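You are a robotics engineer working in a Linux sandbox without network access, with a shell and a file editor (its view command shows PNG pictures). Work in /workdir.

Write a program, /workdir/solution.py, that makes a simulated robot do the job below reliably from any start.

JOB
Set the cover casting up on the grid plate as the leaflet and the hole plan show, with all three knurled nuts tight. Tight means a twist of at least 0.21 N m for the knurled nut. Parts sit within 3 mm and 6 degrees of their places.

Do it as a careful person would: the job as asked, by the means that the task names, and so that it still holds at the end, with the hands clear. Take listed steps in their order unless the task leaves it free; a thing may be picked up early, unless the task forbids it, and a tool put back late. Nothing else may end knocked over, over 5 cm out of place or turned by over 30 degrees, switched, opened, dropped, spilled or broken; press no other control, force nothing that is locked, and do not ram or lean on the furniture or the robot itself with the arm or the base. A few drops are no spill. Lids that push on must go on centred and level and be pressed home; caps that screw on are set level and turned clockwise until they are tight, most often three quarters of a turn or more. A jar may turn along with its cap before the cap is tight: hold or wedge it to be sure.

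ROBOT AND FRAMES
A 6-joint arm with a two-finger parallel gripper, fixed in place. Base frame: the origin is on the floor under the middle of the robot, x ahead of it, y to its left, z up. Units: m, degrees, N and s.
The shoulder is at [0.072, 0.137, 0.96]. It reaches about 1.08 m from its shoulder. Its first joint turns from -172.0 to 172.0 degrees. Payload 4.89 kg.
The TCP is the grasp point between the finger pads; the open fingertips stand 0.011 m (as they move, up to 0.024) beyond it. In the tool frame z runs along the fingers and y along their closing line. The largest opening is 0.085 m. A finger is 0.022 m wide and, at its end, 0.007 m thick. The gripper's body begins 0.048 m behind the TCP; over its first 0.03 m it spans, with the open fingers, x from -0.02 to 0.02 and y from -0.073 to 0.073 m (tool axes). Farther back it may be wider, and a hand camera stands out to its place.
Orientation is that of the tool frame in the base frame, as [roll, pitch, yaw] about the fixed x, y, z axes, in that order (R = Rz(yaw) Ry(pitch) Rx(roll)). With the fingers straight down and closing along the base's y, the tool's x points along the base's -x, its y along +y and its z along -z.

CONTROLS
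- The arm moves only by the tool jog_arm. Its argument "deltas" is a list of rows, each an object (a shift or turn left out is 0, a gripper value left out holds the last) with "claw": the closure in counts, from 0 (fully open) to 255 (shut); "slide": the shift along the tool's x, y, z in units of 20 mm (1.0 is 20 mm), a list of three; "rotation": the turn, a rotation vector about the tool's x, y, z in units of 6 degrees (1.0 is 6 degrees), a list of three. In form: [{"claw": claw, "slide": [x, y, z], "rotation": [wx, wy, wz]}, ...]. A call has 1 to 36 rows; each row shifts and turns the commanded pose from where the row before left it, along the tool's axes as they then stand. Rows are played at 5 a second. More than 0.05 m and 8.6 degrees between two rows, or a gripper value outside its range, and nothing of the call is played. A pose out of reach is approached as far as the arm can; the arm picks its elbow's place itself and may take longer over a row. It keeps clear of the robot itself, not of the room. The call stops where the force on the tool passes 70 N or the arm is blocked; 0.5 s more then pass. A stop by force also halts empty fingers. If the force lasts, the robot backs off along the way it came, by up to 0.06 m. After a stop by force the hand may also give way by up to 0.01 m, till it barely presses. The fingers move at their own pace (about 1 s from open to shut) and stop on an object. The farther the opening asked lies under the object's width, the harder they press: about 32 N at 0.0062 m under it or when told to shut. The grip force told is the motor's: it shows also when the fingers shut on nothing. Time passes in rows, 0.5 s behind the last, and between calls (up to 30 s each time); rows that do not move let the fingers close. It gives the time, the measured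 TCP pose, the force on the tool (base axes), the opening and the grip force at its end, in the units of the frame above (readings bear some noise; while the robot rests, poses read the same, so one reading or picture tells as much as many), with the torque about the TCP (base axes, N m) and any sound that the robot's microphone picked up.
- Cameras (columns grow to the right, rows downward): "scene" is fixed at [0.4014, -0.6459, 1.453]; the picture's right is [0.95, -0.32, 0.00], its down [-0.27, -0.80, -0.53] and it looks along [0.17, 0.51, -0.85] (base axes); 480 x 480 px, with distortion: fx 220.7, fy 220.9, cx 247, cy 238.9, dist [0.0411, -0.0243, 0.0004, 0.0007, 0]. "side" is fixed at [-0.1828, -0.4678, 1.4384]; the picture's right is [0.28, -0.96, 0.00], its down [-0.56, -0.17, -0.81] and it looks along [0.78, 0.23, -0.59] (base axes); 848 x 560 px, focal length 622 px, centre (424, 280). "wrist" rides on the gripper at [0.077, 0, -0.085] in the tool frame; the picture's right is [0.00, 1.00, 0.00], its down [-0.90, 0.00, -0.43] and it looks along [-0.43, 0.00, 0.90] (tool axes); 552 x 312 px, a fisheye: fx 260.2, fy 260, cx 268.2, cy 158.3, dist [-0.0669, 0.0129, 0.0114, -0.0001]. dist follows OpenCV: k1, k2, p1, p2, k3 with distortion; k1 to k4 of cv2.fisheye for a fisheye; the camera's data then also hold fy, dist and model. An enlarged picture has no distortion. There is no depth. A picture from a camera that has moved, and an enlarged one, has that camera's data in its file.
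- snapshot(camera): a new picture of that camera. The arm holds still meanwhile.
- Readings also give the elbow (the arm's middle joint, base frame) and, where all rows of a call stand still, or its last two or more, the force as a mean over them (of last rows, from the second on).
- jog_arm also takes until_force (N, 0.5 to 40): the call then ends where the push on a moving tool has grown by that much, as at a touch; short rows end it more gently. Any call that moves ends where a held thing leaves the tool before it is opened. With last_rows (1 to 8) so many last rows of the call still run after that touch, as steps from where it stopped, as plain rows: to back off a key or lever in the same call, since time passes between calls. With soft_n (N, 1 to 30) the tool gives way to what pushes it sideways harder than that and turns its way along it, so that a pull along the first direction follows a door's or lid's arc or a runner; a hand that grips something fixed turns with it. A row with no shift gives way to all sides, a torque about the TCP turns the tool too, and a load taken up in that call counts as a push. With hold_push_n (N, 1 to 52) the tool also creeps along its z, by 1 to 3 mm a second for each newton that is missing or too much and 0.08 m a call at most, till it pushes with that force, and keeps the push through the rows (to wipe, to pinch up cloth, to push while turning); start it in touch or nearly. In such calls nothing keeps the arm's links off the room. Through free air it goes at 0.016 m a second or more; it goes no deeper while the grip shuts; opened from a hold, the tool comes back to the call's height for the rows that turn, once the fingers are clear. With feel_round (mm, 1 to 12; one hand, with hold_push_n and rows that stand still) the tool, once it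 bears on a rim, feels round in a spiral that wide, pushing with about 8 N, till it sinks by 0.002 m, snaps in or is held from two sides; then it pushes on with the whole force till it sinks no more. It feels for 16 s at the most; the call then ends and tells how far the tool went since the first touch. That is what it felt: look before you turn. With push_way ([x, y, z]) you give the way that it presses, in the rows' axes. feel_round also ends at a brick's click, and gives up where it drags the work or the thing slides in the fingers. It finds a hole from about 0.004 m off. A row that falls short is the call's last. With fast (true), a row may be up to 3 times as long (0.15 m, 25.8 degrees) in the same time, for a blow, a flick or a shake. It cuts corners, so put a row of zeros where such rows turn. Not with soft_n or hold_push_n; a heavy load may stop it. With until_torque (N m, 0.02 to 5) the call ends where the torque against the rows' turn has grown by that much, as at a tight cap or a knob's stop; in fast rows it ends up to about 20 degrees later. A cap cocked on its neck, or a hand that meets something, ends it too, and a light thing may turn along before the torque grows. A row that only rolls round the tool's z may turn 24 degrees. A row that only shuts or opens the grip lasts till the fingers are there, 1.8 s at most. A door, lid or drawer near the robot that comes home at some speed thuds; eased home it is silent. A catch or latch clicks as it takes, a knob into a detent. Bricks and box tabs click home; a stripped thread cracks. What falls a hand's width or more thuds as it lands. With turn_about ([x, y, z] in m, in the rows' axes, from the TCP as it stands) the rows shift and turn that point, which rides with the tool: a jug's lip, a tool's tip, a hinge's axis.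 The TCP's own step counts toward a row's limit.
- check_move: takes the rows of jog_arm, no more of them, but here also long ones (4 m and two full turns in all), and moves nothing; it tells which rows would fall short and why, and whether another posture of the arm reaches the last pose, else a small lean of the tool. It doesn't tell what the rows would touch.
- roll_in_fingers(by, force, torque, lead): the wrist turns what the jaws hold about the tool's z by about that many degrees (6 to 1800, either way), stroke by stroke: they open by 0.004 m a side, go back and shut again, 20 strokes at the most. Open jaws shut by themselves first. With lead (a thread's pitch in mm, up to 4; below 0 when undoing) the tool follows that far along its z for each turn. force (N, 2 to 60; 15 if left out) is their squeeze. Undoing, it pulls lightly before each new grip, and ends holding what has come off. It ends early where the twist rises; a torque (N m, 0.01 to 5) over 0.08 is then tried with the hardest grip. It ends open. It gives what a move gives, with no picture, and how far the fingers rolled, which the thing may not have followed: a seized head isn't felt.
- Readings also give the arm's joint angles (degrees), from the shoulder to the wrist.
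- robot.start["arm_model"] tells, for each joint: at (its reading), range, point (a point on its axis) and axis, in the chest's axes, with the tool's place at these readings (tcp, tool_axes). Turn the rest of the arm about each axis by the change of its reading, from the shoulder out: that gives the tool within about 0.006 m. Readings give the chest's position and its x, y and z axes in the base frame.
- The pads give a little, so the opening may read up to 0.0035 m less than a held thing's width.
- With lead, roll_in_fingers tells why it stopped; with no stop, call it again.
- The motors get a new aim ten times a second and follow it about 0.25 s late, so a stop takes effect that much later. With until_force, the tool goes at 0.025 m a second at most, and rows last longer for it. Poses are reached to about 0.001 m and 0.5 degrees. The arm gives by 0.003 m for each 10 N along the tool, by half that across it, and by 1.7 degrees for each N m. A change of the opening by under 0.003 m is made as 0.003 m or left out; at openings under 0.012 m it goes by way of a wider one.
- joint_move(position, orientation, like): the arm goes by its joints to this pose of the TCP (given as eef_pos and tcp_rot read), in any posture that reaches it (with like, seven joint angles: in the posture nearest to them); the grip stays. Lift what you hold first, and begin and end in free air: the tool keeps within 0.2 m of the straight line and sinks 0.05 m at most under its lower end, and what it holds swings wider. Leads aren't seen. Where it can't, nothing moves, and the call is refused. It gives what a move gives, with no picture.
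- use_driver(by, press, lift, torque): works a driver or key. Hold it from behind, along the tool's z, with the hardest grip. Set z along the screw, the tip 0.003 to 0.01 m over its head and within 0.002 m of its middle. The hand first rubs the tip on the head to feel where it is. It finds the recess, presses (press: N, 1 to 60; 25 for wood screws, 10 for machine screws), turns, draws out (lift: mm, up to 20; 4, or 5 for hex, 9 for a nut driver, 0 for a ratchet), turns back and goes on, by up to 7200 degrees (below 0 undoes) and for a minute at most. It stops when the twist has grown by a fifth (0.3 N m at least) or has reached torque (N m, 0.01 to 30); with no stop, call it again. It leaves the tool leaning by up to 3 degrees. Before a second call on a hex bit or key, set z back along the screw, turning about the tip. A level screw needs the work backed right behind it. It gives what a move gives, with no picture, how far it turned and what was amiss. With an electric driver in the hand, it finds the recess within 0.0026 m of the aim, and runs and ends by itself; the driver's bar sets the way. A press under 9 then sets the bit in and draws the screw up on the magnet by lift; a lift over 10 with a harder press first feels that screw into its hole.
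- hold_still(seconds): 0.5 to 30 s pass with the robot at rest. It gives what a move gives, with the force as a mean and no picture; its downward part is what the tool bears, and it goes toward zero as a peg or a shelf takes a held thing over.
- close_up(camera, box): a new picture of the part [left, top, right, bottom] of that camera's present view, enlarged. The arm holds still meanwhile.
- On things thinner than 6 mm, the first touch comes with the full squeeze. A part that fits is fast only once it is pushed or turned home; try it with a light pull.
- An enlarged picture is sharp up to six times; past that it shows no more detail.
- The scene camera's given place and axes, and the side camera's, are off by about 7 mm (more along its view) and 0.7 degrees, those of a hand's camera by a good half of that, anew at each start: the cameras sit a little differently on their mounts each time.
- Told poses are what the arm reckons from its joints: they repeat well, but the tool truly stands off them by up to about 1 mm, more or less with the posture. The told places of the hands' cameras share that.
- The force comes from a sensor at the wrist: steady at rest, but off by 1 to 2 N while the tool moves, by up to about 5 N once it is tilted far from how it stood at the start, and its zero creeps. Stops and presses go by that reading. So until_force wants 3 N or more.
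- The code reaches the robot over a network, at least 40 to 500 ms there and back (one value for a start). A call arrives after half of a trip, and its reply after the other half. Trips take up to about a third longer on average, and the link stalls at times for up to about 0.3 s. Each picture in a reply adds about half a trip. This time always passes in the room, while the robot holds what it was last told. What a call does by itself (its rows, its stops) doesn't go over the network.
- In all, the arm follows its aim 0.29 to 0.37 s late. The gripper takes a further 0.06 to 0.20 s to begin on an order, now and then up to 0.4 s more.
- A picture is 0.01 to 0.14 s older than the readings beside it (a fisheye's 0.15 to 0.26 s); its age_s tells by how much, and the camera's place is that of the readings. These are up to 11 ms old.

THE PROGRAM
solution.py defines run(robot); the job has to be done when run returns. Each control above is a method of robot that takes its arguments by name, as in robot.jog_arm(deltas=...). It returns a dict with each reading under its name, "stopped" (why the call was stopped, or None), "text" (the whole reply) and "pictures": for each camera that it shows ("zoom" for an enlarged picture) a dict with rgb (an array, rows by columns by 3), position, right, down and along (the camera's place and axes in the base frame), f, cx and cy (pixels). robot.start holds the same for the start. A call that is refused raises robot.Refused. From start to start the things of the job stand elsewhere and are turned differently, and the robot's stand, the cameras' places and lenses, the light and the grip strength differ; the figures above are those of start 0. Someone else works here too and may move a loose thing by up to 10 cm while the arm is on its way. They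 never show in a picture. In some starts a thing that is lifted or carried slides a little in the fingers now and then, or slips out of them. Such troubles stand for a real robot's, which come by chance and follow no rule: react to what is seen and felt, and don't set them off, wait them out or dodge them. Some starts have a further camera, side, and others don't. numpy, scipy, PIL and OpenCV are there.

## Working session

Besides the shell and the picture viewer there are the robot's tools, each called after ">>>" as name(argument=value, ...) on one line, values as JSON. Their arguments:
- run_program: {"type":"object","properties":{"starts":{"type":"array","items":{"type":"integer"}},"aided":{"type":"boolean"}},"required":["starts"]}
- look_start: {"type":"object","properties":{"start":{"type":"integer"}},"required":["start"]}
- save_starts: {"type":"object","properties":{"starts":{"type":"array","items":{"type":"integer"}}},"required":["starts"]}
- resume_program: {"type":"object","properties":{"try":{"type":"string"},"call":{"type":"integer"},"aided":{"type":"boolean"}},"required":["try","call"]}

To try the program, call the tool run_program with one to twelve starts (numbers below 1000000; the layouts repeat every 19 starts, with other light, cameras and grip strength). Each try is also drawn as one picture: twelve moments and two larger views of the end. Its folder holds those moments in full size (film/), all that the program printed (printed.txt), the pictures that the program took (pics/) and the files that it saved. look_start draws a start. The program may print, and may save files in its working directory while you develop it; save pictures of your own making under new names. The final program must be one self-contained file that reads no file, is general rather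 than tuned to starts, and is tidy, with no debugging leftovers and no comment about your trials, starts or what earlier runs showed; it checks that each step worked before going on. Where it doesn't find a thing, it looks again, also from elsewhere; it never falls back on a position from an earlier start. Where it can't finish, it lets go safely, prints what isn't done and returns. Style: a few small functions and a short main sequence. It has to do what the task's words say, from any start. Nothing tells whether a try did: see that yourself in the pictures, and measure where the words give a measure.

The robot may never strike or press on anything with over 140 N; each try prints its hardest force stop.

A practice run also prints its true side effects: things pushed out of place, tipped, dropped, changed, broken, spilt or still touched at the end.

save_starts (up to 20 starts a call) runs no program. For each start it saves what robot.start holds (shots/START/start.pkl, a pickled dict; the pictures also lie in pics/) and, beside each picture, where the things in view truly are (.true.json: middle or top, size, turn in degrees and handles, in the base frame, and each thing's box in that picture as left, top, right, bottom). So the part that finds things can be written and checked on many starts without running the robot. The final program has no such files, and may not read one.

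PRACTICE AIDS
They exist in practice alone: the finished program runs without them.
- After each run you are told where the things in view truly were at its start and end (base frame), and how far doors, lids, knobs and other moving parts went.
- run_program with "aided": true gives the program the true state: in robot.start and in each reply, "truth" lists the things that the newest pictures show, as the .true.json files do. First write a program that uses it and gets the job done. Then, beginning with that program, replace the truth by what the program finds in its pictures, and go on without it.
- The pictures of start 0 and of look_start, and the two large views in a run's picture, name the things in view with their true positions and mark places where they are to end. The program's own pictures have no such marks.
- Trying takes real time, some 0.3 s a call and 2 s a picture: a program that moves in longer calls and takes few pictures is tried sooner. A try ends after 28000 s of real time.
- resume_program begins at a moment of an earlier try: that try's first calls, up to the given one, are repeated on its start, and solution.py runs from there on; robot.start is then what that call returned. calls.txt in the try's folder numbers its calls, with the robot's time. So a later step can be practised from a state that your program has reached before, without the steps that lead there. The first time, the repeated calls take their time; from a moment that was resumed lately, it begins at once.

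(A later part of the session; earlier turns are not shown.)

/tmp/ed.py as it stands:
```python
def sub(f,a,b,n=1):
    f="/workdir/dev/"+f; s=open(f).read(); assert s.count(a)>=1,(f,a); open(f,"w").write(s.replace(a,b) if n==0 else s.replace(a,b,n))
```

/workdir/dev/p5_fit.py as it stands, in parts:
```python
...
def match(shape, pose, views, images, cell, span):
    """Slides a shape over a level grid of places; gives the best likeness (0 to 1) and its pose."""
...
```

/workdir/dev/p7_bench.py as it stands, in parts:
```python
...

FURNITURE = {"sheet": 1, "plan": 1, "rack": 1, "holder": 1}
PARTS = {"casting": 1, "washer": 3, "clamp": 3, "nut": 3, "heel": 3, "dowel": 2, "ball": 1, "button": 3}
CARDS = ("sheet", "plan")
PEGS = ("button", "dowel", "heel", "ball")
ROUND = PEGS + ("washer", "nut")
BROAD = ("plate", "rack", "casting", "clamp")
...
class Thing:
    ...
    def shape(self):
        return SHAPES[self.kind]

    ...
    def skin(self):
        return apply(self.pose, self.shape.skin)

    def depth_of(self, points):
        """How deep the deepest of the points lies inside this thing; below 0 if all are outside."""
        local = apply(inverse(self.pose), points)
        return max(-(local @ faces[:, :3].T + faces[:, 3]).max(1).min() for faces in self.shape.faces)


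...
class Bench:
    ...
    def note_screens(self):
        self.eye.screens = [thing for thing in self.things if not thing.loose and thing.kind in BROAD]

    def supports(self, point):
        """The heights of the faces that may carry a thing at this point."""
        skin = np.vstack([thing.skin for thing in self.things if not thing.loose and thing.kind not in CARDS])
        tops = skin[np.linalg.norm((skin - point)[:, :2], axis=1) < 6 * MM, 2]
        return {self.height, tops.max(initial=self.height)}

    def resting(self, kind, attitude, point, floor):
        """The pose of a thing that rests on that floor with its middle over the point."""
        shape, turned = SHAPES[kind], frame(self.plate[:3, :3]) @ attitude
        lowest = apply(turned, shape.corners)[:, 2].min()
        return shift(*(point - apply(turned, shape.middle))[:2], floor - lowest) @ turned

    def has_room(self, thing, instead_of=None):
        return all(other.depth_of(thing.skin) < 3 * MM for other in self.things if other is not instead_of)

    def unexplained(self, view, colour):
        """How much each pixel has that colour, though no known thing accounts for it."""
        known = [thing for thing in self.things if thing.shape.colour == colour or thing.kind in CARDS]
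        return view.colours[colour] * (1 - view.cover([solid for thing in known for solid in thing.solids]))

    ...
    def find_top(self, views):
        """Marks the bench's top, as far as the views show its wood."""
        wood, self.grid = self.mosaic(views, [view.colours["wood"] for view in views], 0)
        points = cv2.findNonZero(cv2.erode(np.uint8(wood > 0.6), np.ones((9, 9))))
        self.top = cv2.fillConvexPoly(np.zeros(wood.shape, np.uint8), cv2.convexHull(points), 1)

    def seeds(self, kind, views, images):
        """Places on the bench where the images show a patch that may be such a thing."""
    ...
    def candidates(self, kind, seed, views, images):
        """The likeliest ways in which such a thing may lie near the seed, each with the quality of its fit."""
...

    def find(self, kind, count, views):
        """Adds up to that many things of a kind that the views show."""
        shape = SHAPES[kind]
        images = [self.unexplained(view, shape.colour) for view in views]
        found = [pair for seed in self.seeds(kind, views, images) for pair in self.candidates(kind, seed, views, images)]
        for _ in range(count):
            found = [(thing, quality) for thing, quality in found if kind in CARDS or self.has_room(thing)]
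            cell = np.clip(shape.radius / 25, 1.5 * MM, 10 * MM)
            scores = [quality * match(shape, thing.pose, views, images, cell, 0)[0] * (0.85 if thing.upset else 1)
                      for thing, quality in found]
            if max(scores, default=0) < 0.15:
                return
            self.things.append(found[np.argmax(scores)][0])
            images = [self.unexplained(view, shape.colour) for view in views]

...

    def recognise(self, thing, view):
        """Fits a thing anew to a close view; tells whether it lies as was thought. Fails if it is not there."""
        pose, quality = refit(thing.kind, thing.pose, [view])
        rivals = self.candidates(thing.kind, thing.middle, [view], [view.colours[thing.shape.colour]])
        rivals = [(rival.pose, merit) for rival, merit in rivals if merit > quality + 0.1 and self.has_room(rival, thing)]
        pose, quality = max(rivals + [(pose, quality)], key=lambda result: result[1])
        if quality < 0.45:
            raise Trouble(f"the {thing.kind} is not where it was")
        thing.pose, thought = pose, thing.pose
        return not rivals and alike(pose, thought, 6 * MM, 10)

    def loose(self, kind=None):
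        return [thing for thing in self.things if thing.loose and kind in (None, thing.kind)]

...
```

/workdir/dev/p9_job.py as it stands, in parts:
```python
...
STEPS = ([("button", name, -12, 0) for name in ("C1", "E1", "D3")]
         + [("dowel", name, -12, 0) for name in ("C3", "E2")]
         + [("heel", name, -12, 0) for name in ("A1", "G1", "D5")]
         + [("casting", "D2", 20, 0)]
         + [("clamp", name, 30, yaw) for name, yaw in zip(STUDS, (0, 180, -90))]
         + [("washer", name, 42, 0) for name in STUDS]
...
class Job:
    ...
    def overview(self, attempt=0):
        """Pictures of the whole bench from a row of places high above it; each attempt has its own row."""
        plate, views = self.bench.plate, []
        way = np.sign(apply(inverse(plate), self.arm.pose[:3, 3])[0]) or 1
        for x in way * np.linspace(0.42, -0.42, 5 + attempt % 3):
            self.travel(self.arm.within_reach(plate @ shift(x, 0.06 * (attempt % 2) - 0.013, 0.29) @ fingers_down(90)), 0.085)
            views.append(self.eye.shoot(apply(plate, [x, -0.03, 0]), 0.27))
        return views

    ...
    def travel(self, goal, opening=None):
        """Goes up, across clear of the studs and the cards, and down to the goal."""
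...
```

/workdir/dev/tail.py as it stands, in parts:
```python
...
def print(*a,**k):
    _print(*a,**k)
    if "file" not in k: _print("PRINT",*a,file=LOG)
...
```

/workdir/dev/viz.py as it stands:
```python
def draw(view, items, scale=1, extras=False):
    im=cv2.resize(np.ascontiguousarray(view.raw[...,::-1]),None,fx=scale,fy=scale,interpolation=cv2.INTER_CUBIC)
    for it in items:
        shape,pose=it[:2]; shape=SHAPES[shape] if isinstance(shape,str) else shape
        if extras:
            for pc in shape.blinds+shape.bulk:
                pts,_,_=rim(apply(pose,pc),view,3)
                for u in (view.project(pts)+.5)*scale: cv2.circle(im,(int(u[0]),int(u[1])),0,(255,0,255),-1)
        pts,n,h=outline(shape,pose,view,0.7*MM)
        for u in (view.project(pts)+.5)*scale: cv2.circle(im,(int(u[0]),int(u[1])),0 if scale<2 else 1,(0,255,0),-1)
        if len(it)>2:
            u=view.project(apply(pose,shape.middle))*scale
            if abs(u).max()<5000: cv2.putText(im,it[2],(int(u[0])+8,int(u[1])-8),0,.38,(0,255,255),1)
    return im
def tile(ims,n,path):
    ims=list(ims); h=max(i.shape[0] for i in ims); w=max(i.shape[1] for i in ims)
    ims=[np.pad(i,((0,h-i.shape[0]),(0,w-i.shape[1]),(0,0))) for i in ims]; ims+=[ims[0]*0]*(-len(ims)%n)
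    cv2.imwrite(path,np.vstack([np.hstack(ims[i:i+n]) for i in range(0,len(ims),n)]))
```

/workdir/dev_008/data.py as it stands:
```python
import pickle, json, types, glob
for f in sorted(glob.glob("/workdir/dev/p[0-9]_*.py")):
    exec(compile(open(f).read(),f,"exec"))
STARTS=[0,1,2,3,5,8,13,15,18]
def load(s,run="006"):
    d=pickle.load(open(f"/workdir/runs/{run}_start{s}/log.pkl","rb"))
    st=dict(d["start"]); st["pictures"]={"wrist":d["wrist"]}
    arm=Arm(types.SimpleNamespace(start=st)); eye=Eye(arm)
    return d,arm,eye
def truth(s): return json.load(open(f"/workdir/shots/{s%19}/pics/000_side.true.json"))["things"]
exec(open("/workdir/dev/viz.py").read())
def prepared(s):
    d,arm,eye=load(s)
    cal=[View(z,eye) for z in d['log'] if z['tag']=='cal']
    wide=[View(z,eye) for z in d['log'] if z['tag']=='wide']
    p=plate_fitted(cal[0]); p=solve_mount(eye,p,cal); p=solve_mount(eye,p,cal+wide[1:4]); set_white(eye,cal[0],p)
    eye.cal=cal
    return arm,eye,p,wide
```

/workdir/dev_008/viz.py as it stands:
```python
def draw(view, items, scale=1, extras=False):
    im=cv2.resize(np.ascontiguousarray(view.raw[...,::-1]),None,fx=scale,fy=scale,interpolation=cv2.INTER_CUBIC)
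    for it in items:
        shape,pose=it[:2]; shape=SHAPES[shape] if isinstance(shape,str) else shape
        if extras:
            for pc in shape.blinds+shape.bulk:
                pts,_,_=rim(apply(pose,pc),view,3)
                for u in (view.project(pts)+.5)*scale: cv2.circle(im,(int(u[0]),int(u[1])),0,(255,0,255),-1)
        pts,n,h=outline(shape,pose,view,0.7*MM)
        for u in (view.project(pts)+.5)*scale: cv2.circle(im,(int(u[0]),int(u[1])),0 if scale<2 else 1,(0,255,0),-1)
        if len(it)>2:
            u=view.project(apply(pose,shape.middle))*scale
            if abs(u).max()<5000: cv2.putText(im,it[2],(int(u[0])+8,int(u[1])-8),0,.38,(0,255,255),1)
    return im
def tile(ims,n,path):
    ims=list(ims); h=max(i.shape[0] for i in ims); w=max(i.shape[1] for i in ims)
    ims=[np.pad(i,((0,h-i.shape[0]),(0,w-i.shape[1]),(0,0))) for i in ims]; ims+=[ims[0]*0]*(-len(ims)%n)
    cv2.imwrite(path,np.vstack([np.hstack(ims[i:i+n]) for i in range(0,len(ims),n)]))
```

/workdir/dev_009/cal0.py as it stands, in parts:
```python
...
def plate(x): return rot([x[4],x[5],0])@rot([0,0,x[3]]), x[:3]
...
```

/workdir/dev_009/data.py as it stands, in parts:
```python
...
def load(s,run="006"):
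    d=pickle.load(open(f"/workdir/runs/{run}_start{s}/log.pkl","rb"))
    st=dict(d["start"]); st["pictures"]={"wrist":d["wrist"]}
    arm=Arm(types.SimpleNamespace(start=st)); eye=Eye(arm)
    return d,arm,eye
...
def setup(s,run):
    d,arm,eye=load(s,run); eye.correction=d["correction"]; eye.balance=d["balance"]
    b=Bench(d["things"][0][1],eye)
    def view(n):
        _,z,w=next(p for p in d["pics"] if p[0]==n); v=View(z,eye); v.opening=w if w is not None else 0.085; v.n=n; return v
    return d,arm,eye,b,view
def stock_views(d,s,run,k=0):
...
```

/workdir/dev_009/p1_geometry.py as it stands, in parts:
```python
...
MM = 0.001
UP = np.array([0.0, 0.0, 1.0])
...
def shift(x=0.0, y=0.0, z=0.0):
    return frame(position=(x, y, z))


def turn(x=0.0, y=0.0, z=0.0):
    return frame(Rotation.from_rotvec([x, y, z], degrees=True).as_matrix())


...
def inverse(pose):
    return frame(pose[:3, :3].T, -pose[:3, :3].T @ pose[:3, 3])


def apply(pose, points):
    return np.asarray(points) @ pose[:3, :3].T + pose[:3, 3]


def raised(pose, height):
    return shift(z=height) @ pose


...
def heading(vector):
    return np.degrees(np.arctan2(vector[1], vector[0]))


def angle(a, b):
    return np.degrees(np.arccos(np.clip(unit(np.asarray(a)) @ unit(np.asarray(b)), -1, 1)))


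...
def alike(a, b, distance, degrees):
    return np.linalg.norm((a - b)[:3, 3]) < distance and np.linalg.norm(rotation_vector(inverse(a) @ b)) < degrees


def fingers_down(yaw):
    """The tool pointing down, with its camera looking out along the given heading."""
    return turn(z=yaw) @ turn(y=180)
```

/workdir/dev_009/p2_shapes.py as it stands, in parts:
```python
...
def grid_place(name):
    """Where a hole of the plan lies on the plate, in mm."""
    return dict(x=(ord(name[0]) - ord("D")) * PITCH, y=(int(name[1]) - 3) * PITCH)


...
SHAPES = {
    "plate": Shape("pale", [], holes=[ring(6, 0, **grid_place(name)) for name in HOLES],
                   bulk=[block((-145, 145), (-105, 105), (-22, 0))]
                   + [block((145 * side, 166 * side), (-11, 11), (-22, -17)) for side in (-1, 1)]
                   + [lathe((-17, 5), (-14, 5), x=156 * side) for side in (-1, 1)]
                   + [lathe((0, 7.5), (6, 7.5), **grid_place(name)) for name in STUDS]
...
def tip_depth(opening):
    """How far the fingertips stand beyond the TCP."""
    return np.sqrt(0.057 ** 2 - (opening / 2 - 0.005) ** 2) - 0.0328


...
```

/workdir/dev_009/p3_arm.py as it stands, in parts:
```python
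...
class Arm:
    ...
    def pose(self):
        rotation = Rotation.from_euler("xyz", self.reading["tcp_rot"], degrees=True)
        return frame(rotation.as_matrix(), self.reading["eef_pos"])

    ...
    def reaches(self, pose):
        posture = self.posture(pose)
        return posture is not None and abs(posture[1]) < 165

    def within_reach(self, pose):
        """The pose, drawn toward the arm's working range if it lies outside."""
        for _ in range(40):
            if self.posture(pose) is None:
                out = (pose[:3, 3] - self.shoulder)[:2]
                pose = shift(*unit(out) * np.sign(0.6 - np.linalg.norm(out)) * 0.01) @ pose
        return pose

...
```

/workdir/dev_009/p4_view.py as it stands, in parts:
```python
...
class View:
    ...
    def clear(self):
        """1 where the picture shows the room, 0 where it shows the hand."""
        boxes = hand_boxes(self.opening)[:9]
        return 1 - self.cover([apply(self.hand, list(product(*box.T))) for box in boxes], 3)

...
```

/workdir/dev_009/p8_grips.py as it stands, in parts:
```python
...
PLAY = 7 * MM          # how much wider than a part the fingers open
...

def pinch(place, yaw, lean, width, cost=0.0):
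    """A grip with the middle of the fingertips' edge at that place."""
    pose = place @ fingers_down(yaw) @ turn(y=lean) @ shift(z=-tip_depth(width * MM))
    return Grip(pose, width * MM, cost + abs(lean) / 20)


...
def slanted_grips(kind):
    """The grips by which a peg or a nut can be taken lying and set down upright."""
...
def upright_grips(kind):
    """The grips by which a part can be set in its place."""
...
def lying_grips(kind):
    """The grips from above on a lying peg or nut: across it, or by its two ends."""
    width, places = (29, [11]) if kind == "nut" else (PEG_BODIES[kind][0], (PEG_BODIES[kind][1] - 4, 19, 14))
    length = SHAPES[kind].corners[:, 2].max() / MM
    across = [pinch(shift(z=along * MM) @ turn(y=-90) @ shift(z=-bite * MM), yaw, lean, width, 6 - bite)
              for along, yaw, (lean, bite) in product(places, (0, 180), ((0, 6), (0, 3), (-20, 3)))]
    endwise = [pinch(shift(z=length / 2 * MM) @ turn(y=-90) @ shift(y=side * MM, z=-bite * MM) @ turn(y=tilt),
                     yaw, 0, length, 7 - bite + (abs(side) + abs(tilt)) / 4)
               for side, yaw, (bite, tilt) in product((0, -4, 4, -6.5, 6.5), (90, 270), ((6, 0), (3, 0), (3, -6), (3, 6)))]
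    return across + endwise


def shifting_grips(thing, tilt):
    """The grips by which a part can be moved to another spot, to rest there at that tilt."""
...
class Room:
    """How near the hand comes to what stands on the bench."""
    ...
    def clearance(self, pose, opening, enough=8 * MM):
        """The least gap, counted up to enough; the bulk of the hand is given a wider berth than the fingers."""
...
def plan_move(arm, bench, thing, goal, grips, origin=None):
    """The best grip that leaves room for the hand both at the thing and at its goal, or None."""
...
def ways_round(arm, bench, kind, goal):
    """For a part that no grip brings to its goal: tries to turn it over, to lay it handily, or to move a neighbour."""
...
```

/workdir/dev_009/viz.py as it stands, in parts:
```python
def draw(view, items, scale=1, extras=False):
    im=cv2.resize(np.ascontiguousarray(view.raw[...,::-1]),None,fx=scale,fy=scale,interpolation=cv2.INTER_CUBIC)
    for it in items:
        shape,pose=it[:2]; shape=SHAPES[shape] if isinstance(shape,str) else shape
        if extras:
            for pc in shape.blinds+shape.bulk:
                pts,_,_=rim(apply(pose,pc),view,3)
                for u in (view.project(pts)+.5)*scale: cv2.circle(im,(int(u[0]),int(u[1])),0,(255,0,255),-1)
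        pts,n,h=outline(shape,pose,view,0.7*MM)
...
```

View /workdir/v/a.jpg

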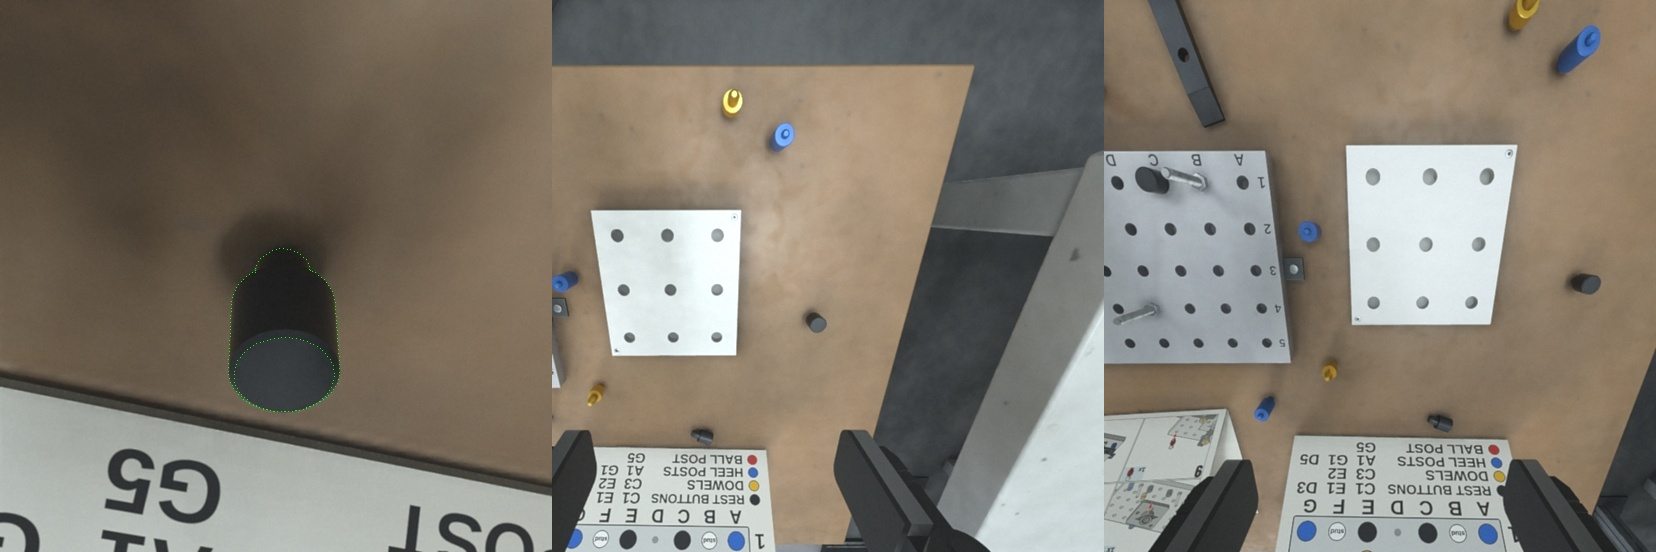

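```bash
cd /workdir/dev; cat > t_g.py <<'E'
exec(open("data.py").read())
d,arm,eye,b,view=setup(16,"009"); b.things=[Thing(*t) for t in d["things"]]
b.find_top([view(n) for n in stock_views(d,16,"009")])
th=next(t for t in b.loose("button")); print(th.tilt,th.middle,heading(th.pose[:3,2]),heading(b.plate[:3,0]),heading(th.middle-arm.shoulder),np.linalg.norm((th.middle-arm.shoulder)[:2]))
room=Room(arm,b,without=th)
for name,gs in (("lying",lying_grips("button")),("slanted",slanted_grips("button"))):
  for i,g in enumerate(gs):
    res=[]
    for spin in range(0,360,15):
        tool=th.pose@turn(z=spin)@g.pose
        if abs(tool[2,1])<0.2 and tool[2,2]<-0.5:
            res.append(f"{angle(tool[:3,2],-UP):.0f}:"+("R" if not arm.reaches(tool) else "%.1f/%.1f/%.1f"%tuple(1000*room.clearance(p,g.width+PLAY) for p in (tool,raised(tool,0.03),raised(tool,0.14)))))
    print(name,i,round(g.width*1000),res)
E
python3 t_g.py | cut -c1-200 | awk 'NR<=4 || NR>18'
```

```text
90 [ 1.05136622 -0.22433429  0.74924036] 22.102468717777363 -134.95826945206542 -12.753094533122804 1.0162363625529771
lying 0 20 ['3:R']
lying 1 20 ['3:R']
lying 2 20 ['17:R']
lying 17 20 ['23:R']
lying 18 32 ['3:R', '15:R', '30:R', '45:R', '60:R', '45:R', '30:R', '15:R']
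lying 19 32 ['3:R', '15:R', '30:R', '45:R', '60:R', '45:R', '30:R', '15:R']
lying 20 32 ['3:R', '15:R', '30:R', '45:R', '60:R', '45:R', '30:R', '15:R']
lying 21 32 ['9:R', '17:R', '31:R', '46:R', '46:R', '31:R', '17:R']
lying 22 32 ['3:R', '15:R', '30:R', '45:R', '60:R', '45:R', '30:R', '15:R']
lying 23 32 ['3:R', '15:R', '30:R', '45:R', '60:R', '45:R', '30:R', '15:R']
lying 24 32 ['3:R', '15:R', '30:R', '45:R', '60:R', '45:R', '30:R', '15:R']
lying 25 32 ['9:R', '17:R', '31:R', '46:R', '46:R', '31:R', '17:R']
lying 26 32 ['3:R', '15:R', '30:R', '45:R', '60:R', '45:R', '30:R', '15:R']
lying 27 32 ['3:R', '15:R', '30:R', '45:R', '60:R', '45:R', '30:R', '15:R']
lying 28 32 ['3:R', '15:R', '30:R', '45:R', '60:R', '45:R', '30:R', '15:R']
lying 29 32 ['9:R', '17:R', '31:R', '46:R', '46:R', '31:R', '17:R']
lying 30 32 ['3:R', '15:R', '30:R', '45:R', '60:R', '45:R', '30:R', '15:R']
lying 31 32 ['3:R', '15:R', '30:R', '45:R', '60:R', '45:R', '30:R', '15:R']
lying 32 32 ['3:R', '15:R', '30:R', '45:R', '60:R', '45:R', '30:R', '15:R']
lying 33 32 ['9:R', '17:R', '31:R', '46:R', '46:R', '31:R', '17:R']
lying 34 32 ['3:R', '15:R', '30:R', '45:R', '60:R', '45:R', '30:R', '15:R']
lying 35 32 ['3:R', '15:R', '30:R', '45:R', '60:R', '45:R', '30:R', '15:R']
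lying 36 32 ['3:R', '15:R', '30:R', '45:R', '60:R', '45:R', '30:R', '15:R']
lying 37 32 ['9:R', '17:R', '31:R', '46:R', '46:R', '31:R', '17:R']
lying 38 32 ['3:R', '15:R', '30:R', '45:R', '60:R', '45:R', '30:R', '15:R']
lying 39 32 ['3:R', '15:R', '30:R', '45:R', '60:R', '45:R', '30:R', '15:R']
lying 40 32 ['3:R', '15:R', '30:R', '45:R', '60:R', '45:R', '30:R', '15:R']
lying 41 32 ['9:R', '17:R', '31:R', '46:R', '46:R', '31:R', '17:R']
lying 42 32 ['3:R', '15:R', '30:R', '45:R', '60:R', '45:R', '30:R', '15:R']
lying 43 32 ['3:R', '15:R', '30:R', '45:R', '60:R', '45:R', '30:R', '15:R']
lying 44 32 ['3:R', '15:R', '30:R', '45:R', '60:R', '45:R', '30:R', '15:R']
lying 45 32 ['9:R', '17:R', '31:R', '46:R', '46:R', '31:R', '17:R']
lying 46 32 ['3:R', '15:R', '30:R', '45:R', '60:R', '45:R', '30:R', '15:R']
lying 47 32 ['3:R', '15:R', '30:R', '45:R', '60:R', '45:R', '30:R', '15:R']
lying 48 32 ['3:R', '15:R', '30:R', '45:R', '60:R', '45:R', '30:R', '15:R']
lying 49 32 ['9:R', '17:R', '31:R', '46:R', '46:R', '31:R', '17:R']
lying 50 32 ['3:R', '15:R', '30:R', '45:R', '60:R', '45:R', '30:R', '15:R']
lying 51 32 ['3:R', '15:R', '30:R', '45:R', '60:R', '45:R', '30:R', '15:R']
lying 52 32 ['3:R', '15:R', '30:R', '45:R', '60:R', '45:R', '30:R', '15:R']
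lying 53 32 ['9:R', '17:R', '31:R', '46:R', '46:R', '31:R', '17:R']
lying 54 32 ['3:R', '15:R', '30:R', '45:R', '60:R', '45:R', '30:R', '15:R']
lying 55 32 ['3:R', '15:R', '30:R', '45:R', '60:R', '45:R', '30:R', '15:R']
lying 56 32 ['3:R', '15:R', '30:R', '45:R', '60:R', '45:R', '30:R', '15:R']
lying 57 32 ['9:R', '17:R', '31:R', '46:R', '46:R', '31:R', '17:R']
slanted 0 20 ['58:R']
slanted 1 20 ['58:R']
slanted 2 20 ['48:R']
slanted 3 20 ['48:R']
slanted 4 20 ['38:R']
slanted 5 20 ['38:R']
```

```bash
cd /workdir/dev; python3 - <<'E'
exec(open("/tmp/ed.py").read())
s=open("p7_bench.py").read()
a=s.index("    def find(self, kind, count, views):"); b=s.index("    def recognise(")
s=s[:a]+'''    def missing(self, kinds):
        return [kind for kind in kinds if sum(thing.kind == kind for thing in self.things) < COUNTS[kind]]

    def merit(self, thing, quality, views, images):
        """How likely a candidate is, by its fit and by the colour that it would account for."""
        if thing.kind not in CARDS and not self.has_room(thing):
            return 0
        likeness, _ = match(thing.shape, thing.pose, views, images, np.clip(thing.shape.radius / 25, 1.5 * MM, 10 * MM), 0)
        return quality * likeness * (0.85 if thing.upset else 1)

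    def find(self, kinds, views):
        """Adds the missing things of some kinds of one colour, the likeliest first."""
        found = None
        while self.missing(kinds):
            images = [self.unexplained(view, SHAPES[kinds[0]].colour) for view in views]
            found = found or [pair for kind in self.missing(kinds) for seed in self.seeds(kind, views, images)
                              for pair in self.candidates(kind, seed, views, images)]
            merits = [self.merit(*pair, views, images) if pair[0].kind in self.missing(kinds) else 0 for pair in found]
            if max(merits, default=0) < 0.15:
                return
            self.things.append(found[np.argmax(merits)][0])

    def take_stock(self, views):
        """Finds the loose parts anew, and any fixed thing that is still unknown."""
        self.things = [thing for thing in self.things if not thing.loose]
        self.find_top(views)
        for kinds in SEARCHES:
            self.note_screens()
            self.find(kinds.split(), views)

'''+s[b:]
s=s.replace('''FURNITURE = {"sheet": 1, "plan": 1, "rack": 1, "holder": 1}
PARTS = {"casting": 1, "washer": 3, "clamp": 3, "nut": 3, "heel": 3, "dowel": 2, "ball": 1, "button": 3}
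''','''FURNITURE = {"sheet": 1, "plan": 1, "rack": 1, "holder": 1}
PARTS = {"casting": 1, "washer": 3, "clamp": 3, "nut": 3, "heel": 3, "dowel": 2, "ball": 1, "button": 3}
COUNTS = {**FURNITURE, **PARTS}
SEARCHES = (*FURNITURE, "casting", "washer", "clamp", "nut dowel", "heel", "ball", "button")
''')
open("p7_bench.py","w").write(s)
E
cat > t_s2.py <<'E'
import os,sys,time
os.environ["OMP_NUM_THREADS"]="1"; os.environ["OPENBLAS_NUM_THREADS"]="1"
exec(open("data.py").read())
def one(a):
    run,s,k=a; d,arm,eye,b,view=setup(s,run); views=[view(n) for n in stock_views(d,s,run,k)]; t0=time.time()
    first=views[0].n; F=[f for f in d["fits"] if f[0]<first]
    if F: b.things=[Thing(*t) for t in F[-1][9]]
    if F and F[-1][8]=="is_home":
        for t in b.things:
            if t.loose and alike(t.pose,F[-1][2],0.001,1): t.loose=False
    b.take_stock(views); new=" ".join(f"{t.kind}{np.round(apply(inverse(b.plate),t.middle)*1000)[:2]}{ {0:'',90:'L',180:'HEAD'}[t.tilt]}" for t in b.things if t.loose or t.kind in FURNITURE)
    old=[l for l in open(f"/workdir/runs/{run}_start{s}/log.txt") if l.startswith("stock:")][k]
    import re
    P=lambda x:[(m[0],float(m[1]),float(m[2]),m[3]) for m in re.findall(r"(\w+)\[ *(-?[\d.]+) +(-?[\d.]+) *\](L|HEAD|)",x)]
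    A,B=P(old),P(new); near=lambda a,b:a[0]==b[0] and a[3]==b[3] and np.hypot(a[1]-b[1],a[2]-b[2])<4
    return f"{a} {time.time()-t0:.0f}s n={len(b.things)} old only: {[x for x in A if not any(near(x,y) for y in B)]} new only: {[x for x in B if not any(near(x,y) for y in A)]}"
if __name__=="__main__":
    import multiprocessing as mp
    jobs=[(r,int(dd.split("start")[1]),k) for r in sys.argv[1].split(",") for dd in sorted(glob.glob(f"/workdir/runs/{r}_start*")) for k in range(int(sys.argv[2]),len(glob.glob(dd+"/stock*.jpg")))]
    with mp.Pool(2) as p:
        for r in p.imap(one,jobs): print(r,flush=True)
E
python3 t_s2.py 009 1
```

```text
('009', 10, 1) 33s n=24 old only: [] new only: []
('009', 11, 1) 27s n=24 old only: [] new only: []
('009', 11, 2) 19s n=24 old only: [] new only: []
('009', 11, 3) 4s n=24 old only: [] new only: []
('009', 13, 1) 31s n=24 old only: [] new only: []
('009', 14, 1) 36s n=24 old only: [] new only: []
('009', 16, 1) 32s n=23 old only: [('nut', -369.0, -206.0, 'L'), ('dowel', 313.0, -207.0, '')] new only: [('dowel', -368.0, -200.0, '')]
('009', 16, 2) 161s n=24 old only: [('nut', -371.0, -206.0, 'L'), ('dowel', 313.0, -207.0, '')] new only: [('dowel', -368.0, -200.0, ''), ('nut', 313.0, -215.0, '')]
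('009', 16, 3) 135s n=24 old only: [] new only: []
('009', 16, 4) 88s n=24 old only: [('nut', -370.0, -207.0, 'L'), ('dowel', 313.0, -207.0, '')] new only: [('dowel', -368.0, -200.0, ''), ('nut', 313.0, -215.0, '')]
('009', 16, 5) 71s n=24 old only: [] new only: []
('009', 16, 6) 42s n=24 old only: [('nut', -372.0, -206.0, 'L')] new only: [('dowel', -368.0, -200.0, ''), ('nut', 313.0, -215.0, '')]
('009', 16, 7) 22s n=24 old only: [] new only: []
('009', 3, 1) 3s n=24 old only: [] new only: []
('009', 6, 1) 11s n=24 old only: [] new only: []
('009', 6, 2) 15s n=24 old only: [] new only: []
('009', 7, 1) 25s n=24 old only: [] new only: []
('009', 7, 2) 18s n=24 old only: [] new only: []
('009', 7, 3) 4s n=24 old only: [] new only: []
('009', 9, 1) 25s n=24 old only: [] new only: []
```

```bash
cd /workdir/dev; python3 - <<'E'
exec(open("/tmp/ed.py").read())
sub("p9_job.py",'''        for x in way * np.linspace(0.42, -0.42, 5 + attempt % 3):
            self.travel(self.arm.within_reach(plate @ shift(x, 0.06 * (attempt % 2) - 0.013, 0.29) @ fingers_down(90)), 0.085)''','''        for x in way * np.linspace(0.42, -0.42, 5 + attempt % 2):
            pose = plate @ shift(x, (-0.013, -0.013, 0.047, -0.06)[attempt % 4], 0.29) @ fingers_down(90)
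            self.travel(self.arm.within_reach(pose), 0.085)''')
E
cat > /tmp/p.py <<'E'
import cProfile,pstats,sys
__name__="x"; sys.argv=["x"]
exec(open("t_s2.py").read())
pr=cProfile.Profile(); pr.enable(); print(one(("009",16,2))); pr.disable(); pstats.Stats(pr).sort_stats("cumtime").print_stats(18)
E
python3 /tmp/p.py | cut -c1-150; uptime
```

```text
('009', 16, 2) 173s n=24 old only: [('nut', -371.0, -206.0, 'L'), ('dowel', 313.0, -207.0, '')] new only: [('dowel', -368.0, -200.0, ''), ('nut', 313.
         27433539 function calls (27377832 primitive calls) in 173.152 seconds

   Ordered by: cumulative time
   List reduced from 432 to 18 due to restriction <18>

   ncalls  tottime  percall  cumtime  percall filename:lineno(function)
        1    0.001    0.001  173.159  173.159 <string>:4(one)
        1    0.016    0.016  173.088  173.088 /workdir/dev/p7_bench.py:185(take_stock)
       11    0.017    0.002  168.467   15.315 /workdir/dev/p7_bench.py:173(find)
       47    0.014    0.000  148.429    3.158 /workdir/dev/p7_bench.py:149(candidates)
     1118   10.423    0.009   97.723    0.087 /workdir/dev/p5_fit.py:115(match)
197951/142460    0.187    0.000   60.920    0.000 {built-in method builtins.max}
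       85    0.002    0.000   58.020    0.683 /workdir/dev/p7_bench.py:84(right_way_round)
      198    0.002    0.000   58.015    0.293 /workdir/dev/p7_bench.py:88(<genexpr>)
      113    0.003    0.000   58.001    0.513 /workdir/dev/p7_bench.py:62(refit)
      113    0.210    0.002   57.987    0.513 /workdir/dev/p5_fit.py:94(fit)
    29537    4.794    0.000   51.536    0.002 /workdir/dev/p5_fit.py:21(outline)
     9810    2.943    0.000   36.393    0.004 /workdir/dev/p5_fit.py:57(find_edges)
    89196    8.552    0.000   35.482    0.000 /workdir/dev/p5_fit.py:7(rim)
    29537    7.265    0.000   30.466    0.001 /workdir/dev/p4_view.py:36(shows)
  1546841   26.726    0.000   26.726    0.000 {method 'reduce' of 'numpy.ufunc' objects}
   530263   24.997    0.000   26.626    0.000 /workdir/dev/p4_view.py:17(project)
   114987    3.215    0.000   21.243    0.000 /workdir/dev/p4_view.py:95(sample)
      565    0.524    0.001   20.133    0.036 /workdir/dev/p5_fit.py:83(robust_step)


 02:45:51 up 11:18,  0 users,  load average: 1.06, 1.39, 1.33
```

```bash
cd /workdir/dev; python3 - <<'E'
exec(open("/tmp/ed.py").read())
sub("p8_grips.py",'''    across = [pinch(shift(z=along * MM) @ turn(y=-90) @ shift(z=-bite * MM), yaw, lean, width, 6 - bite)
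              for along, yaw, (lean, bite) in product(places, (0, 180), ((0, 6), (0, 3), (-20, 3)))]
''','''    slants = [(0, 6)] + [(lean, 3) for lean in (0, -20, 20, -35, 35, -50, 50)]
    across = [pinch(shift(z=along * MM) @ turn(y=-90), yaw, lean, width, 6 - bite, (lean / 10, 0, bite))
              for along, yaw, (lean, bite) in product(places, (0, 180), slants)]
''')
sub("p8_grips.py",'''def pinch(place, yaw, lean, width, cost=0.0):
    """A grip with the middle of the fingertips' edge at that place."""
    pose = place @ fingers_down(yaw) @ turn(y=lean) @ shift(z=-tip_depth(width * MM))
''','''def pinch(place, yaw, lean, width, cost=0.0, beyond=(0, 0, 0)):
    """A grip with the middle of the fingertips' edge at that place, or beyond it along the tool's axes (mm)."""
    pose = place @ fingers_down(yaw) @ turn(y=lean) @ shift(*np.multiply(beyond, MM)) @ shift(z=-tip_depth(width * MM))
''')
E
cat > t_mc.py <<'E'
import os,sys,time
os.environ["OMP_NUM_THREADS"]="1"; os.environ["OPENBLAS_NUM_THREADS"]="1"
exec(open("data.py").read())
RUNS={**{s:"008" for s in (0,1,2,4,5,8,15)},**{s:"009" for s in (3,6,7,9,10,11,12,13,14,16,17)}}
CACHE={}
def world(s):
    if s not in CACHE:
        d,arm,eye,b,view=setup(s,RUNS[s]); b.find_top([view(n) for n in stock_views(d,s,RUNS[s])]); CACHE[s]=arm,b,pickle.load(open(f"/tmp/bench{s}.pkl","rb"))
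    arm,b,th=CACHE[s]; b.things=[Thing(*t) for t in th]; b.failures.clear(); return arm,b
def goal_of(b,kind,name,height,yaw): return b.plate @ shift(*np.multiply([*grid_place(name).values(), height], MM)) @ turn(z=yaw)
def scene(seed):
    rng=np.random.default_rng(seed); s=list(RUNS)[seed%18]; arm,b=world(s); k=rng.integers(len(STEPS))
    for st in STEPS[:k]:
        c=b.loose(st[0]); t=c[rng.integers(len(c))]; t.pose=goal_of(b,*st); t.loose=False
    kind=STEPS[k][0]; goal=goal_of(b,*STEPS[k]); c=b.loose(kind); t=c[rng.integers(len(c))]
    mode=rng.choice(["moved","dropped"]); home=t.middle; others=[o for o in b.things if o is not t]
    tilts=[t.tilt] if mode=="moved" else {"button":[90,90,90,0,180],"nut":[0,90,180]}.get(kind,[90] if kind in PEGS else [0])
    for _ in range(300):
        p=home+(goal[:3,3]-home)*(rng.random()**2 if mode=="dropped" else 0); a=rng.random()*360
        p=p+turn(z=a)[:3,0]*(rng.uniform(0.03,0.1) if mode=="moved" else rng.random()**2*0.15*(1 if kind in PEGS+("nut",) else 0.2))
        local=apply(inverse(b.plate),p); onplate=abs(local[0])<0.14 and abs(local[1])<0.1
        if onplate and mode=="moved": continue
        i=np.linalg.norm((b.grid-p)[...,:2],axis=2).argmin()
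        if not b.top.ravel()[i]: continue
        floor=max(b.supports(p)); floor=floor if any(abs(floor-b.height-h)<0.002 for h in (0,0.018,0.022,0.052)) else b.height
        t.pose=b.resting(kind,turn(z=rng.random()*360)@turn(y=rng.choice(tilts)),p,floor)
        if all(o.depth_of(t.skin)<(0.3*MM if mode=="dropped" or o.kind=="rack" else -8*MM) and t.depth_of(o.skin[np.linalg.norm(o.skin-t.middle,axis=1)<0.2] if o.kind not in CARDS and np.linalg.norm(o.middle-t.middle)<0.2 else o.skin[:1])<0.3*MM for o in others): break
    else: return None
    for o in c:
        if o is not t: o.kind_=o.kind; b.things.remove(o)
    return s,arm,b,t,goal,mode,floor-b.height
def one(seed):
    sc=scene(seed)
    if sc is None: return None
    s,arm,b,t,goal,mode,fl=sc; t0=time.time(); where=np.round(apply(inverse(b.plate),t.middle)*1000); tilt=t.tilt; moves=[]; r=np.linalg.norm((t.middle-arm.shoulder)[:2])
    ok=False
    for _ in range(5):
        if plan_move(arm,b,t,goal,upright_grips(t.kind)): ok=True; break
        plan=next(filter(None,ways_round(arm,b,t.kind,goal)),None)
        if plan is None: break
        plan.thing.pose=plan.put@inverse(plan.grip.pose); moves.append(plan.thing.kind)
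    return seed,s,t.kind,str(mode),tilt,where,round(fl*1000),round(r,2),ok,moves,round(time.time()-t0,1)
if __name__=="__main__":
    import multiprocessing as mp,collections
    with mp.Pool(2) as p: R=[r for r in p.map(one,eval(sys.argv[1]),4) if r]
    S=collections.defaultdict(list)
    for r in R: S[r[2],r[3],r[4]].append(r)
    for k in sorted(S): print(k,len(S[k]),"fail",sum(not r[8] for r in S[k]),"shifted",sum(len(r[9])>0 for r in S[k]),"max t",max(r[10] for r in S[k]))
    for r in R:
        if not r[8]: print(r)
E
time python3 t_mc.py "range(500)"
```

```text
('ball', 'dropped', 90) 15 fail 0 shifted 5 max t 14.5
('ball', 'moved', 0) 13 fail 0 shifted 0 max t 2.0
('button', 'dropped', 0) 5 fail 0 shifted 0 max t 1.1
('button', 'dropped', 90) 23 fail 0 shifted 14 max t 4.0
('button', 'dropped', 180) 10 fail 0 shifted 10 max t 8.0
('button', 'moved', 0) 37 fail 0 shifted 0 max t 1.0
('button', 'moved', 90) 2 fail 1 shifted 0 max t 0.8
('casting', 'dropped', 0) 15 fail 0 shifted 0 max t 0.1
('casting', 'moved', 0) 11 fail 0 shifted 0 max t 0.2
('clamp', 'dropped', 0) 32 fail 1 shifted 0 max t 0.6
('clamp', 'moved', 0) 48 fail 3 shifted 0 max t 0.5
('dowel', 'dropped', 90) 23 fail 0 shifted 13 max t 3.6
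('dowel', 'moved', 0) 22 fail 1 shifted 0 max t 2.1
('heel', 'dropped', 90) 39 fail 0 shifted 15 max t 2.6
('heel', 'moved', 0) 40 fail 0 shifted 0 max t 0.5
('heel', 'moved', 90) 2 fail 0 shifted 1 max t 2.5
('nut', 'dropped', 0) 10 fail 0 shifted 1 max t 1.3
('nut', 'dropped', 90) 19 fail 6 shifted 19 max t 7.2
('nut', 'dropped', 180) 11 fail 6 shifted 10 max t 8.9
('nut', 'moved', 0) 30 fail 0 shifted 1 max t 0.6
('washer', 'dropped', 0) 43 fail 3 shifted 2 max t 1.7
('washer', 'moved', 0) 50 fail 0 shifted 0 max t 0.4
(13, 12, 'nut', 'dropped', 90, array([375., 136.,  -8.]), 0, np.float64(0.78), False, ['nut', 'nut', 'nut', 'nut', 'nut'], 6.5)
(15, 14, 'nut', 'dropped', 180, array([ 277., -220.,  -13.]), 0, np.float64(0.4), False, ['nut', 'nut', 'nut', 'nut', 'nut'], 7.5)
(25, 3, 'clamp', 'moved', 0, array([ -24., -149.,  -16.]), 0, np.float64(0.54), False, [], 0.4)
(26, 6, 'nut', 'dropped', 90, array([221., -98.,  -8.]), 0, np.float64(0.67), False, ['nut', 'nut', 'nut', 'nut', 'nut'], 3.5)
(32, 13, 'nut', 'dropped', 180, array([315.,   4., -13.]), 0, np.float64(0.81), False, ['nut', 'nut', 'nut', 'nut', 'nut'], 8.9)
(33, 14, 'nut', 'dropped', 180, array([ 154., -123.,  -13.]), 0, np.float64(0.49), False, ['nut', 'nut', 'nut', 'nut', 'nut'], 6.9)
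(67, 12, 'washer', 'dropped', 0, array([24., 30.,  4.]), 22, np.float64(0.66), False, [], 0.4)
(116, 6, 'dowel', 'moved', 0, array([-314.,  151.,    2.]), 0, np.float64(1.08), False, [], 0.2)
(132, 15, 'nut', 'dropped', 90, array([112., -49.,  14.]), 22, np.float64(0.67), False, ['nut', 'nut', 'nut', 'nut', 'nut'], 5.8)
(169, 3, 'nut', 'dropped', 180, array([199.,  47., -13.]), 0, np.float64(0.71), False, ['nut', 'nut', 'nut', 'nut', 'nut'], 7.0)
(192, 11, 'nut', 'dropped', 90, array([393.,  78.,  -7.]), 0, np.float64(0.75), False, ['nut', 'nut', 'nut', 'nut', 'nut'], 5.5)
(257, 8, 'washer', 'dropped', 0, array([32., 41.,  4.]), 22, np.float64(0.65), False, [], 0.4)
(279, 7, 'clamp', 'moved', 0, array([  66., -136.,  -16.]), 0, np.float64(0.48), False, [], 0.3)
(319, 12, 'nut', 'dropped', 180, array([243., -36., -13.]), 0, np.float64(0.58), False, ['nut', 'nut', 'nut', 'nut', 'nut'], 8.6)
(338, 13, 'clamp', 'moved', 0, array([546., -45., -16.]), 0, np.float64(0.92), False, [], 0.1)
(341, 17, 'nut', 'dropped', 180, array([-66.,  -4.,   9.]), 22, np.float64(0.71), False, [], 0.8)
(349, 3, 'washer', 'dropped', 0, array([29., 24.,  4.]), 22, np.float64(0.7), False, [], 0.5)
(412, 16, 'nut', 'dropped', 90, array([ 319., -207.,   -8.]), 0, np.float64(0.47), False, ['nut', 'nut', 'nut', 'nut', 'nut'], 5.5)
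(421, 3, 'button', 'moved', 90, array([-202.,  -20.,  -12.]), 0, np.float64(0.74), False, [], 0.8)
(438, 15, 'nut', 'dropped', 90, array([194.,  24.,  -8.]), 0, np.float64(0.74), False, ['nut', 'nut', 'nut', 'nut', 'nut'], 7.2)
(447, 14, 'clamp', 'dropped', 0, array([  54., -146.,  -16.]), 0, np.float64(0.49), False, [], 0.3)
real	3m49.743s
user	7m2.143s
sys	0m10.728s
```

```bash
cd /workdir/dev; python3 - <<'E'
import glob,re,numpy as np
for d in sorted(glob.glob("/workdir/runs/00[6789]_start*")):
    try: L=open(d+"/log.txt").read().split("\n")
    except: continue
    for i,l in enumerate(L):
        if l.startswith("PRINT") and ("left the" in l or "slipped" in l or "not in the fingers" in l):
            j=max(k for k in range(i) if L[k].startswith("pick "))
            calls=[x for x in L[j:i] if x.startswith("  #")]
            g=next((k for k,x in enumerate(calls) if float(re.search(r" g=([\d.]+)",x).group(1))>5),None)
            if g is None: continue
            P=lambda x:np.array(eval(re.search(r"pos=(\[.*?\])",x).group(1))); T=lambda x:int(re.search(r"t=(\d+)",x).group(1))
            nxt=next((x for x in L[i:] if x.startswith("stock:")),""); kind=l.split()[1]
            print(d.split("/")[-1],L[j][5:40],"| calls",len(calls)-g-1,"dt",T(calls[-1])-T(calls[g]),"moved",((P(calls[-1])-P(calls[g]))*1000).round(),"|",re.findall(kind+r"\[.*?\]\w*",nxt))
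E
```

```text
008_start1 dowel at [-441.  -35.    1.] cost 1 | calls 1 dt 2 moved [-0.  0. 30.] | ['dowel[283.  88.]L']
008_start1 dowel at [-441.  -35.    1.] cost 1 | calls 3 dt 8 moved [-317. -453.   98.] | ['dowel[283.  88.]L']
008_start15 clamp at [  45. -179.  -16.] cost 3 | calls 1 dt 2 moved [ 0. -0. 30.] | ['clamp[  45. -179.]']
008_start3 button at [-140.  170.  -12.] cost  | calls 1 dt 1 moved [ 0.  0. 31.] | ['button[-135.  120.]L']
008_start8 washer at [ 345. -100.   -7.] cost  | calls 1 dt 2 moved [-0.  1. 29.] | ['washer[ 345. -150.]', 'washer[ 345. -100.]']
008_start8 nut at [423.   1. -13.] cost 0.3 le | calls 2 dt 4 moved [ 73. 118.  98.] | ['nut[ 537. -176.]', 'nut[392.  -2.]']
009_start11 dowel at [-133. -153.    1.] cost 1 | calls 2 dt 4 moved [  24. -105.   96.] | ['dowel[-124. -146.]L', 'dowel[-296. -192.]']
009_start11 dowel at [-124. -146.  -12.] cost 3 | calls 2 dt 3 moved [-25. -34.  96.] | ['dowel[-124. -145.]L']
009_start11 washer at [345. -50.  -7.] cost 1.1 | calls 1 dt 2 moved [ 0.  0. 30.] | ['washer[ 345. -151.]', 'washer[345. -50.]', 'washer[ 344. -100.]']
009_start7 button at [ -43. -167.   -6.] cost  | calls 2 dt 4 moved [ 10. -11.  98.] | ['button[  27. -163.]HEAD', 'button[-184. -126.]', 'button[-133. -118.]']
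009_start7 dowel at [-407. -167.    2.] cost 1 | calls 1 dt 2 moved [ 0.  0. 31.] | ['dowel[-427. -186.]L']
009_start7 nut at [301.  19. -13.] cost 0.3 le | calls 2 dt 4 moved [ 64. 110.  97.] | ['nut[272.  12.]', 'nut[103. 143.]', 'nut[218. -31.]']
```

```bash
cd /workdir/dev; cat > t_g.py <<'E'
import sys; __name__="x"; exec(open("t_mc.py").read())
def why(arm,b,th,gs,pose=None):
  room=Room(arm,b,without=th); pose=th.pose if pose is None else pose
  for i,g in enumerate(gs):
    res=[]
    for spin in (range(0,360,15) if th.kind in ROUND else [0]):
        tool=pose@turn(z=spin)@g.pose
        if abs(tool[2,1])<0.2 and tool[2,2]<-0.5:
            sunk = tool @ shift(z=tip_depth(g.width) - tip_depth(g.width + PLAY))
            res.append(f"{angle(tool[:3,2],-UP):.0f}:"+("R" if not arm.reaches(tool) else "%.1f/%.1f/%.1f"%tuple(1000*room.clearance(p,g.width+PLAY) for p in (sunk,raised(tool,0.03),raised(tool,0.14)))))
    print("  ",i,round(g.width*1000),res[:8])
if len(sys.argv)>1:
  for seed in eval(sys.argv[1]):
    s,arm,b,t,goal,mode,fl=scene(seed)
    for k in range(3):
        print(seed,t.kind,t.tilt,np.round(apply(inverse(b.plate),t.middle)*1000),"axis",heading((inverse(b.plate)@t.pose)[:3,2]).round())
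        if t.tilt==90: why(arm,b,t,slanted_grips(t.kind))
        plan=next(filter(None,ways_round(arm,b,t.kind,goal)),None)
        if plan is None: why(arm,b,t,shifting_grips(t,t.tilt)); break
        t.pose=plan.put@inverse(plan.grip.pose)
E
python3 t_g.py "[13,25,338]"
```

```text
13 nut 90 [375. 136.  -8.] axis 103.0
   0 29 ['45:R']
   1 29 ['45:R']
   2 29 ['52:R']
   3 29 ['52:R']
   4 29 ['38:R']
   5 29 ['38:R']
13 nut 90 [-90. 170.  -7.] axis -90.0
   0 29 ['45:R']
   1 29 ['45:-45.2/-14.7/8.0']
   2 29 ['52:R']
   3 29 ['52:-75.6/-46.7/8.0']
   4 29 ['38:R']
   5 29 ['38:-14.7/8.0/8.0']
13 nut 90 [-90. 170.  -7.] axis -90.0
   0 29 ['45:R']
   1 29 ['45:-45.2/-14.7/8.0']
   2 29 ['52:R']
   3 29 ['52:-75.6/-46.7/8.0']
   4 29 ['38:R']
   5 29 ['38:-14.7/8.0/8.0']
25 clamp 0 [ -24. -149.  -16.] axis 21.0
   0 22 ['0:-3.5/8.0/8.0']
   1 22 ['15:-4.0/8.0/8.0']
   2 22 ['15:-4.0/8.0/8.0']
   3 22 ['25:-4.0/8.0/8.0']
   4 22 ['0:-3.5/8.0/8.0']
   5 22 ['15:-4.0/8.0/8.0']
   6 22 ['15:-4.0/8.0/8.0']
   7 22 ['25:-4.0/8.0/8.0']
   8 22 ['0:-3.5/8.0/8.0']
   9 22 ['15:-4.0/6.3/8.0']
   10 22 ['15:-4.0/8.0/8.0']
   11 22 ['25:-4.0/-2.9/8.0']
   12 22 ['0:-3.5/8.0/8.0']
   13 22 ['15:-4.0/8.0/8.0']
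   14 22 ['15:-4.0/6.3/8.0']
   15 22 ['25:-4.0/8.0/8.0']
   16 22 ['0:-3.5/8.0/8.0']
   17 22 ['15:-4.0/8.0/8.0']
   18 22 ['15:-4.0/8.0/8.0']
   19 22 ['25:-4.0/8.0/8.0']
   20 22 ['0:-3.5/8.0/8.0']
   21 22 ['15:-4.0/8.0/8.0']
   22 22 ['15:-4.0/8.0/8.0']
   23 22 ['25:-4.0/8.0/8.0']
   24 22 ['0:-3.5/4.8/8.0']
   25 22 ['15:-4.0/-4.0/8.0']
   26 22 ['15:-4.0/8.0/8.0']
   27 22 ['25:-4.0/-4.0/8.0']
   28 22 ['0:-3.5/4.8/8.0']
   29 22 ['15:-4.0/8.0/8.0']
   30 22 ['15:-4.0/-4.0/8.0']
   31 22 ['25:-4.0/8.0/8.0']
338 clamp 0 [546. -45. -16.] axis -6.0
   0 22 ['0:R']
   1 22 ['15:R']
   2 22 ['15:2.0/-1000.0/-1000.0']
   3 22 ['25:R']
   4 22 ['0:R']
   5 22 ['15:2.0/-1000.0/-1000.0']
   6 22 ['15:R']
   7 22 ['25:2.0/8.0/-1000.0']
   8 22 ['0:R']
   9 22 ['15:R']
   10 22 ['15:R']
   11 22 ['25:R']
   12 22 ['0:R']
   13 22 ['15:R']
   14 22 ['15:R']
   15 22 ['25:2.0/8.0/-1000.0']
   16 22 ['0:R']
   17 22 ['15:R']
   18 22 ['15:2.0/-1000.0/-1000.0']
   19 22 ['25:R']
   20 22 ['0:R']
   21 22 ['15:2.0/-1000.0/-1000.0']
   22 22 ['15:R']
   23 22 ['25:2.0/8.0/-1000.0']
   24 22 ['0:R']
   25 22 ['15:R']
   26 22 ['15:R']
   27 22 ['25:R']
   28 22 ['0:R']
   29 22 ['15:R']
   30 22 ['15:R']
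   31 22 ['25:2.0/-1000.0/-1000.0']
```

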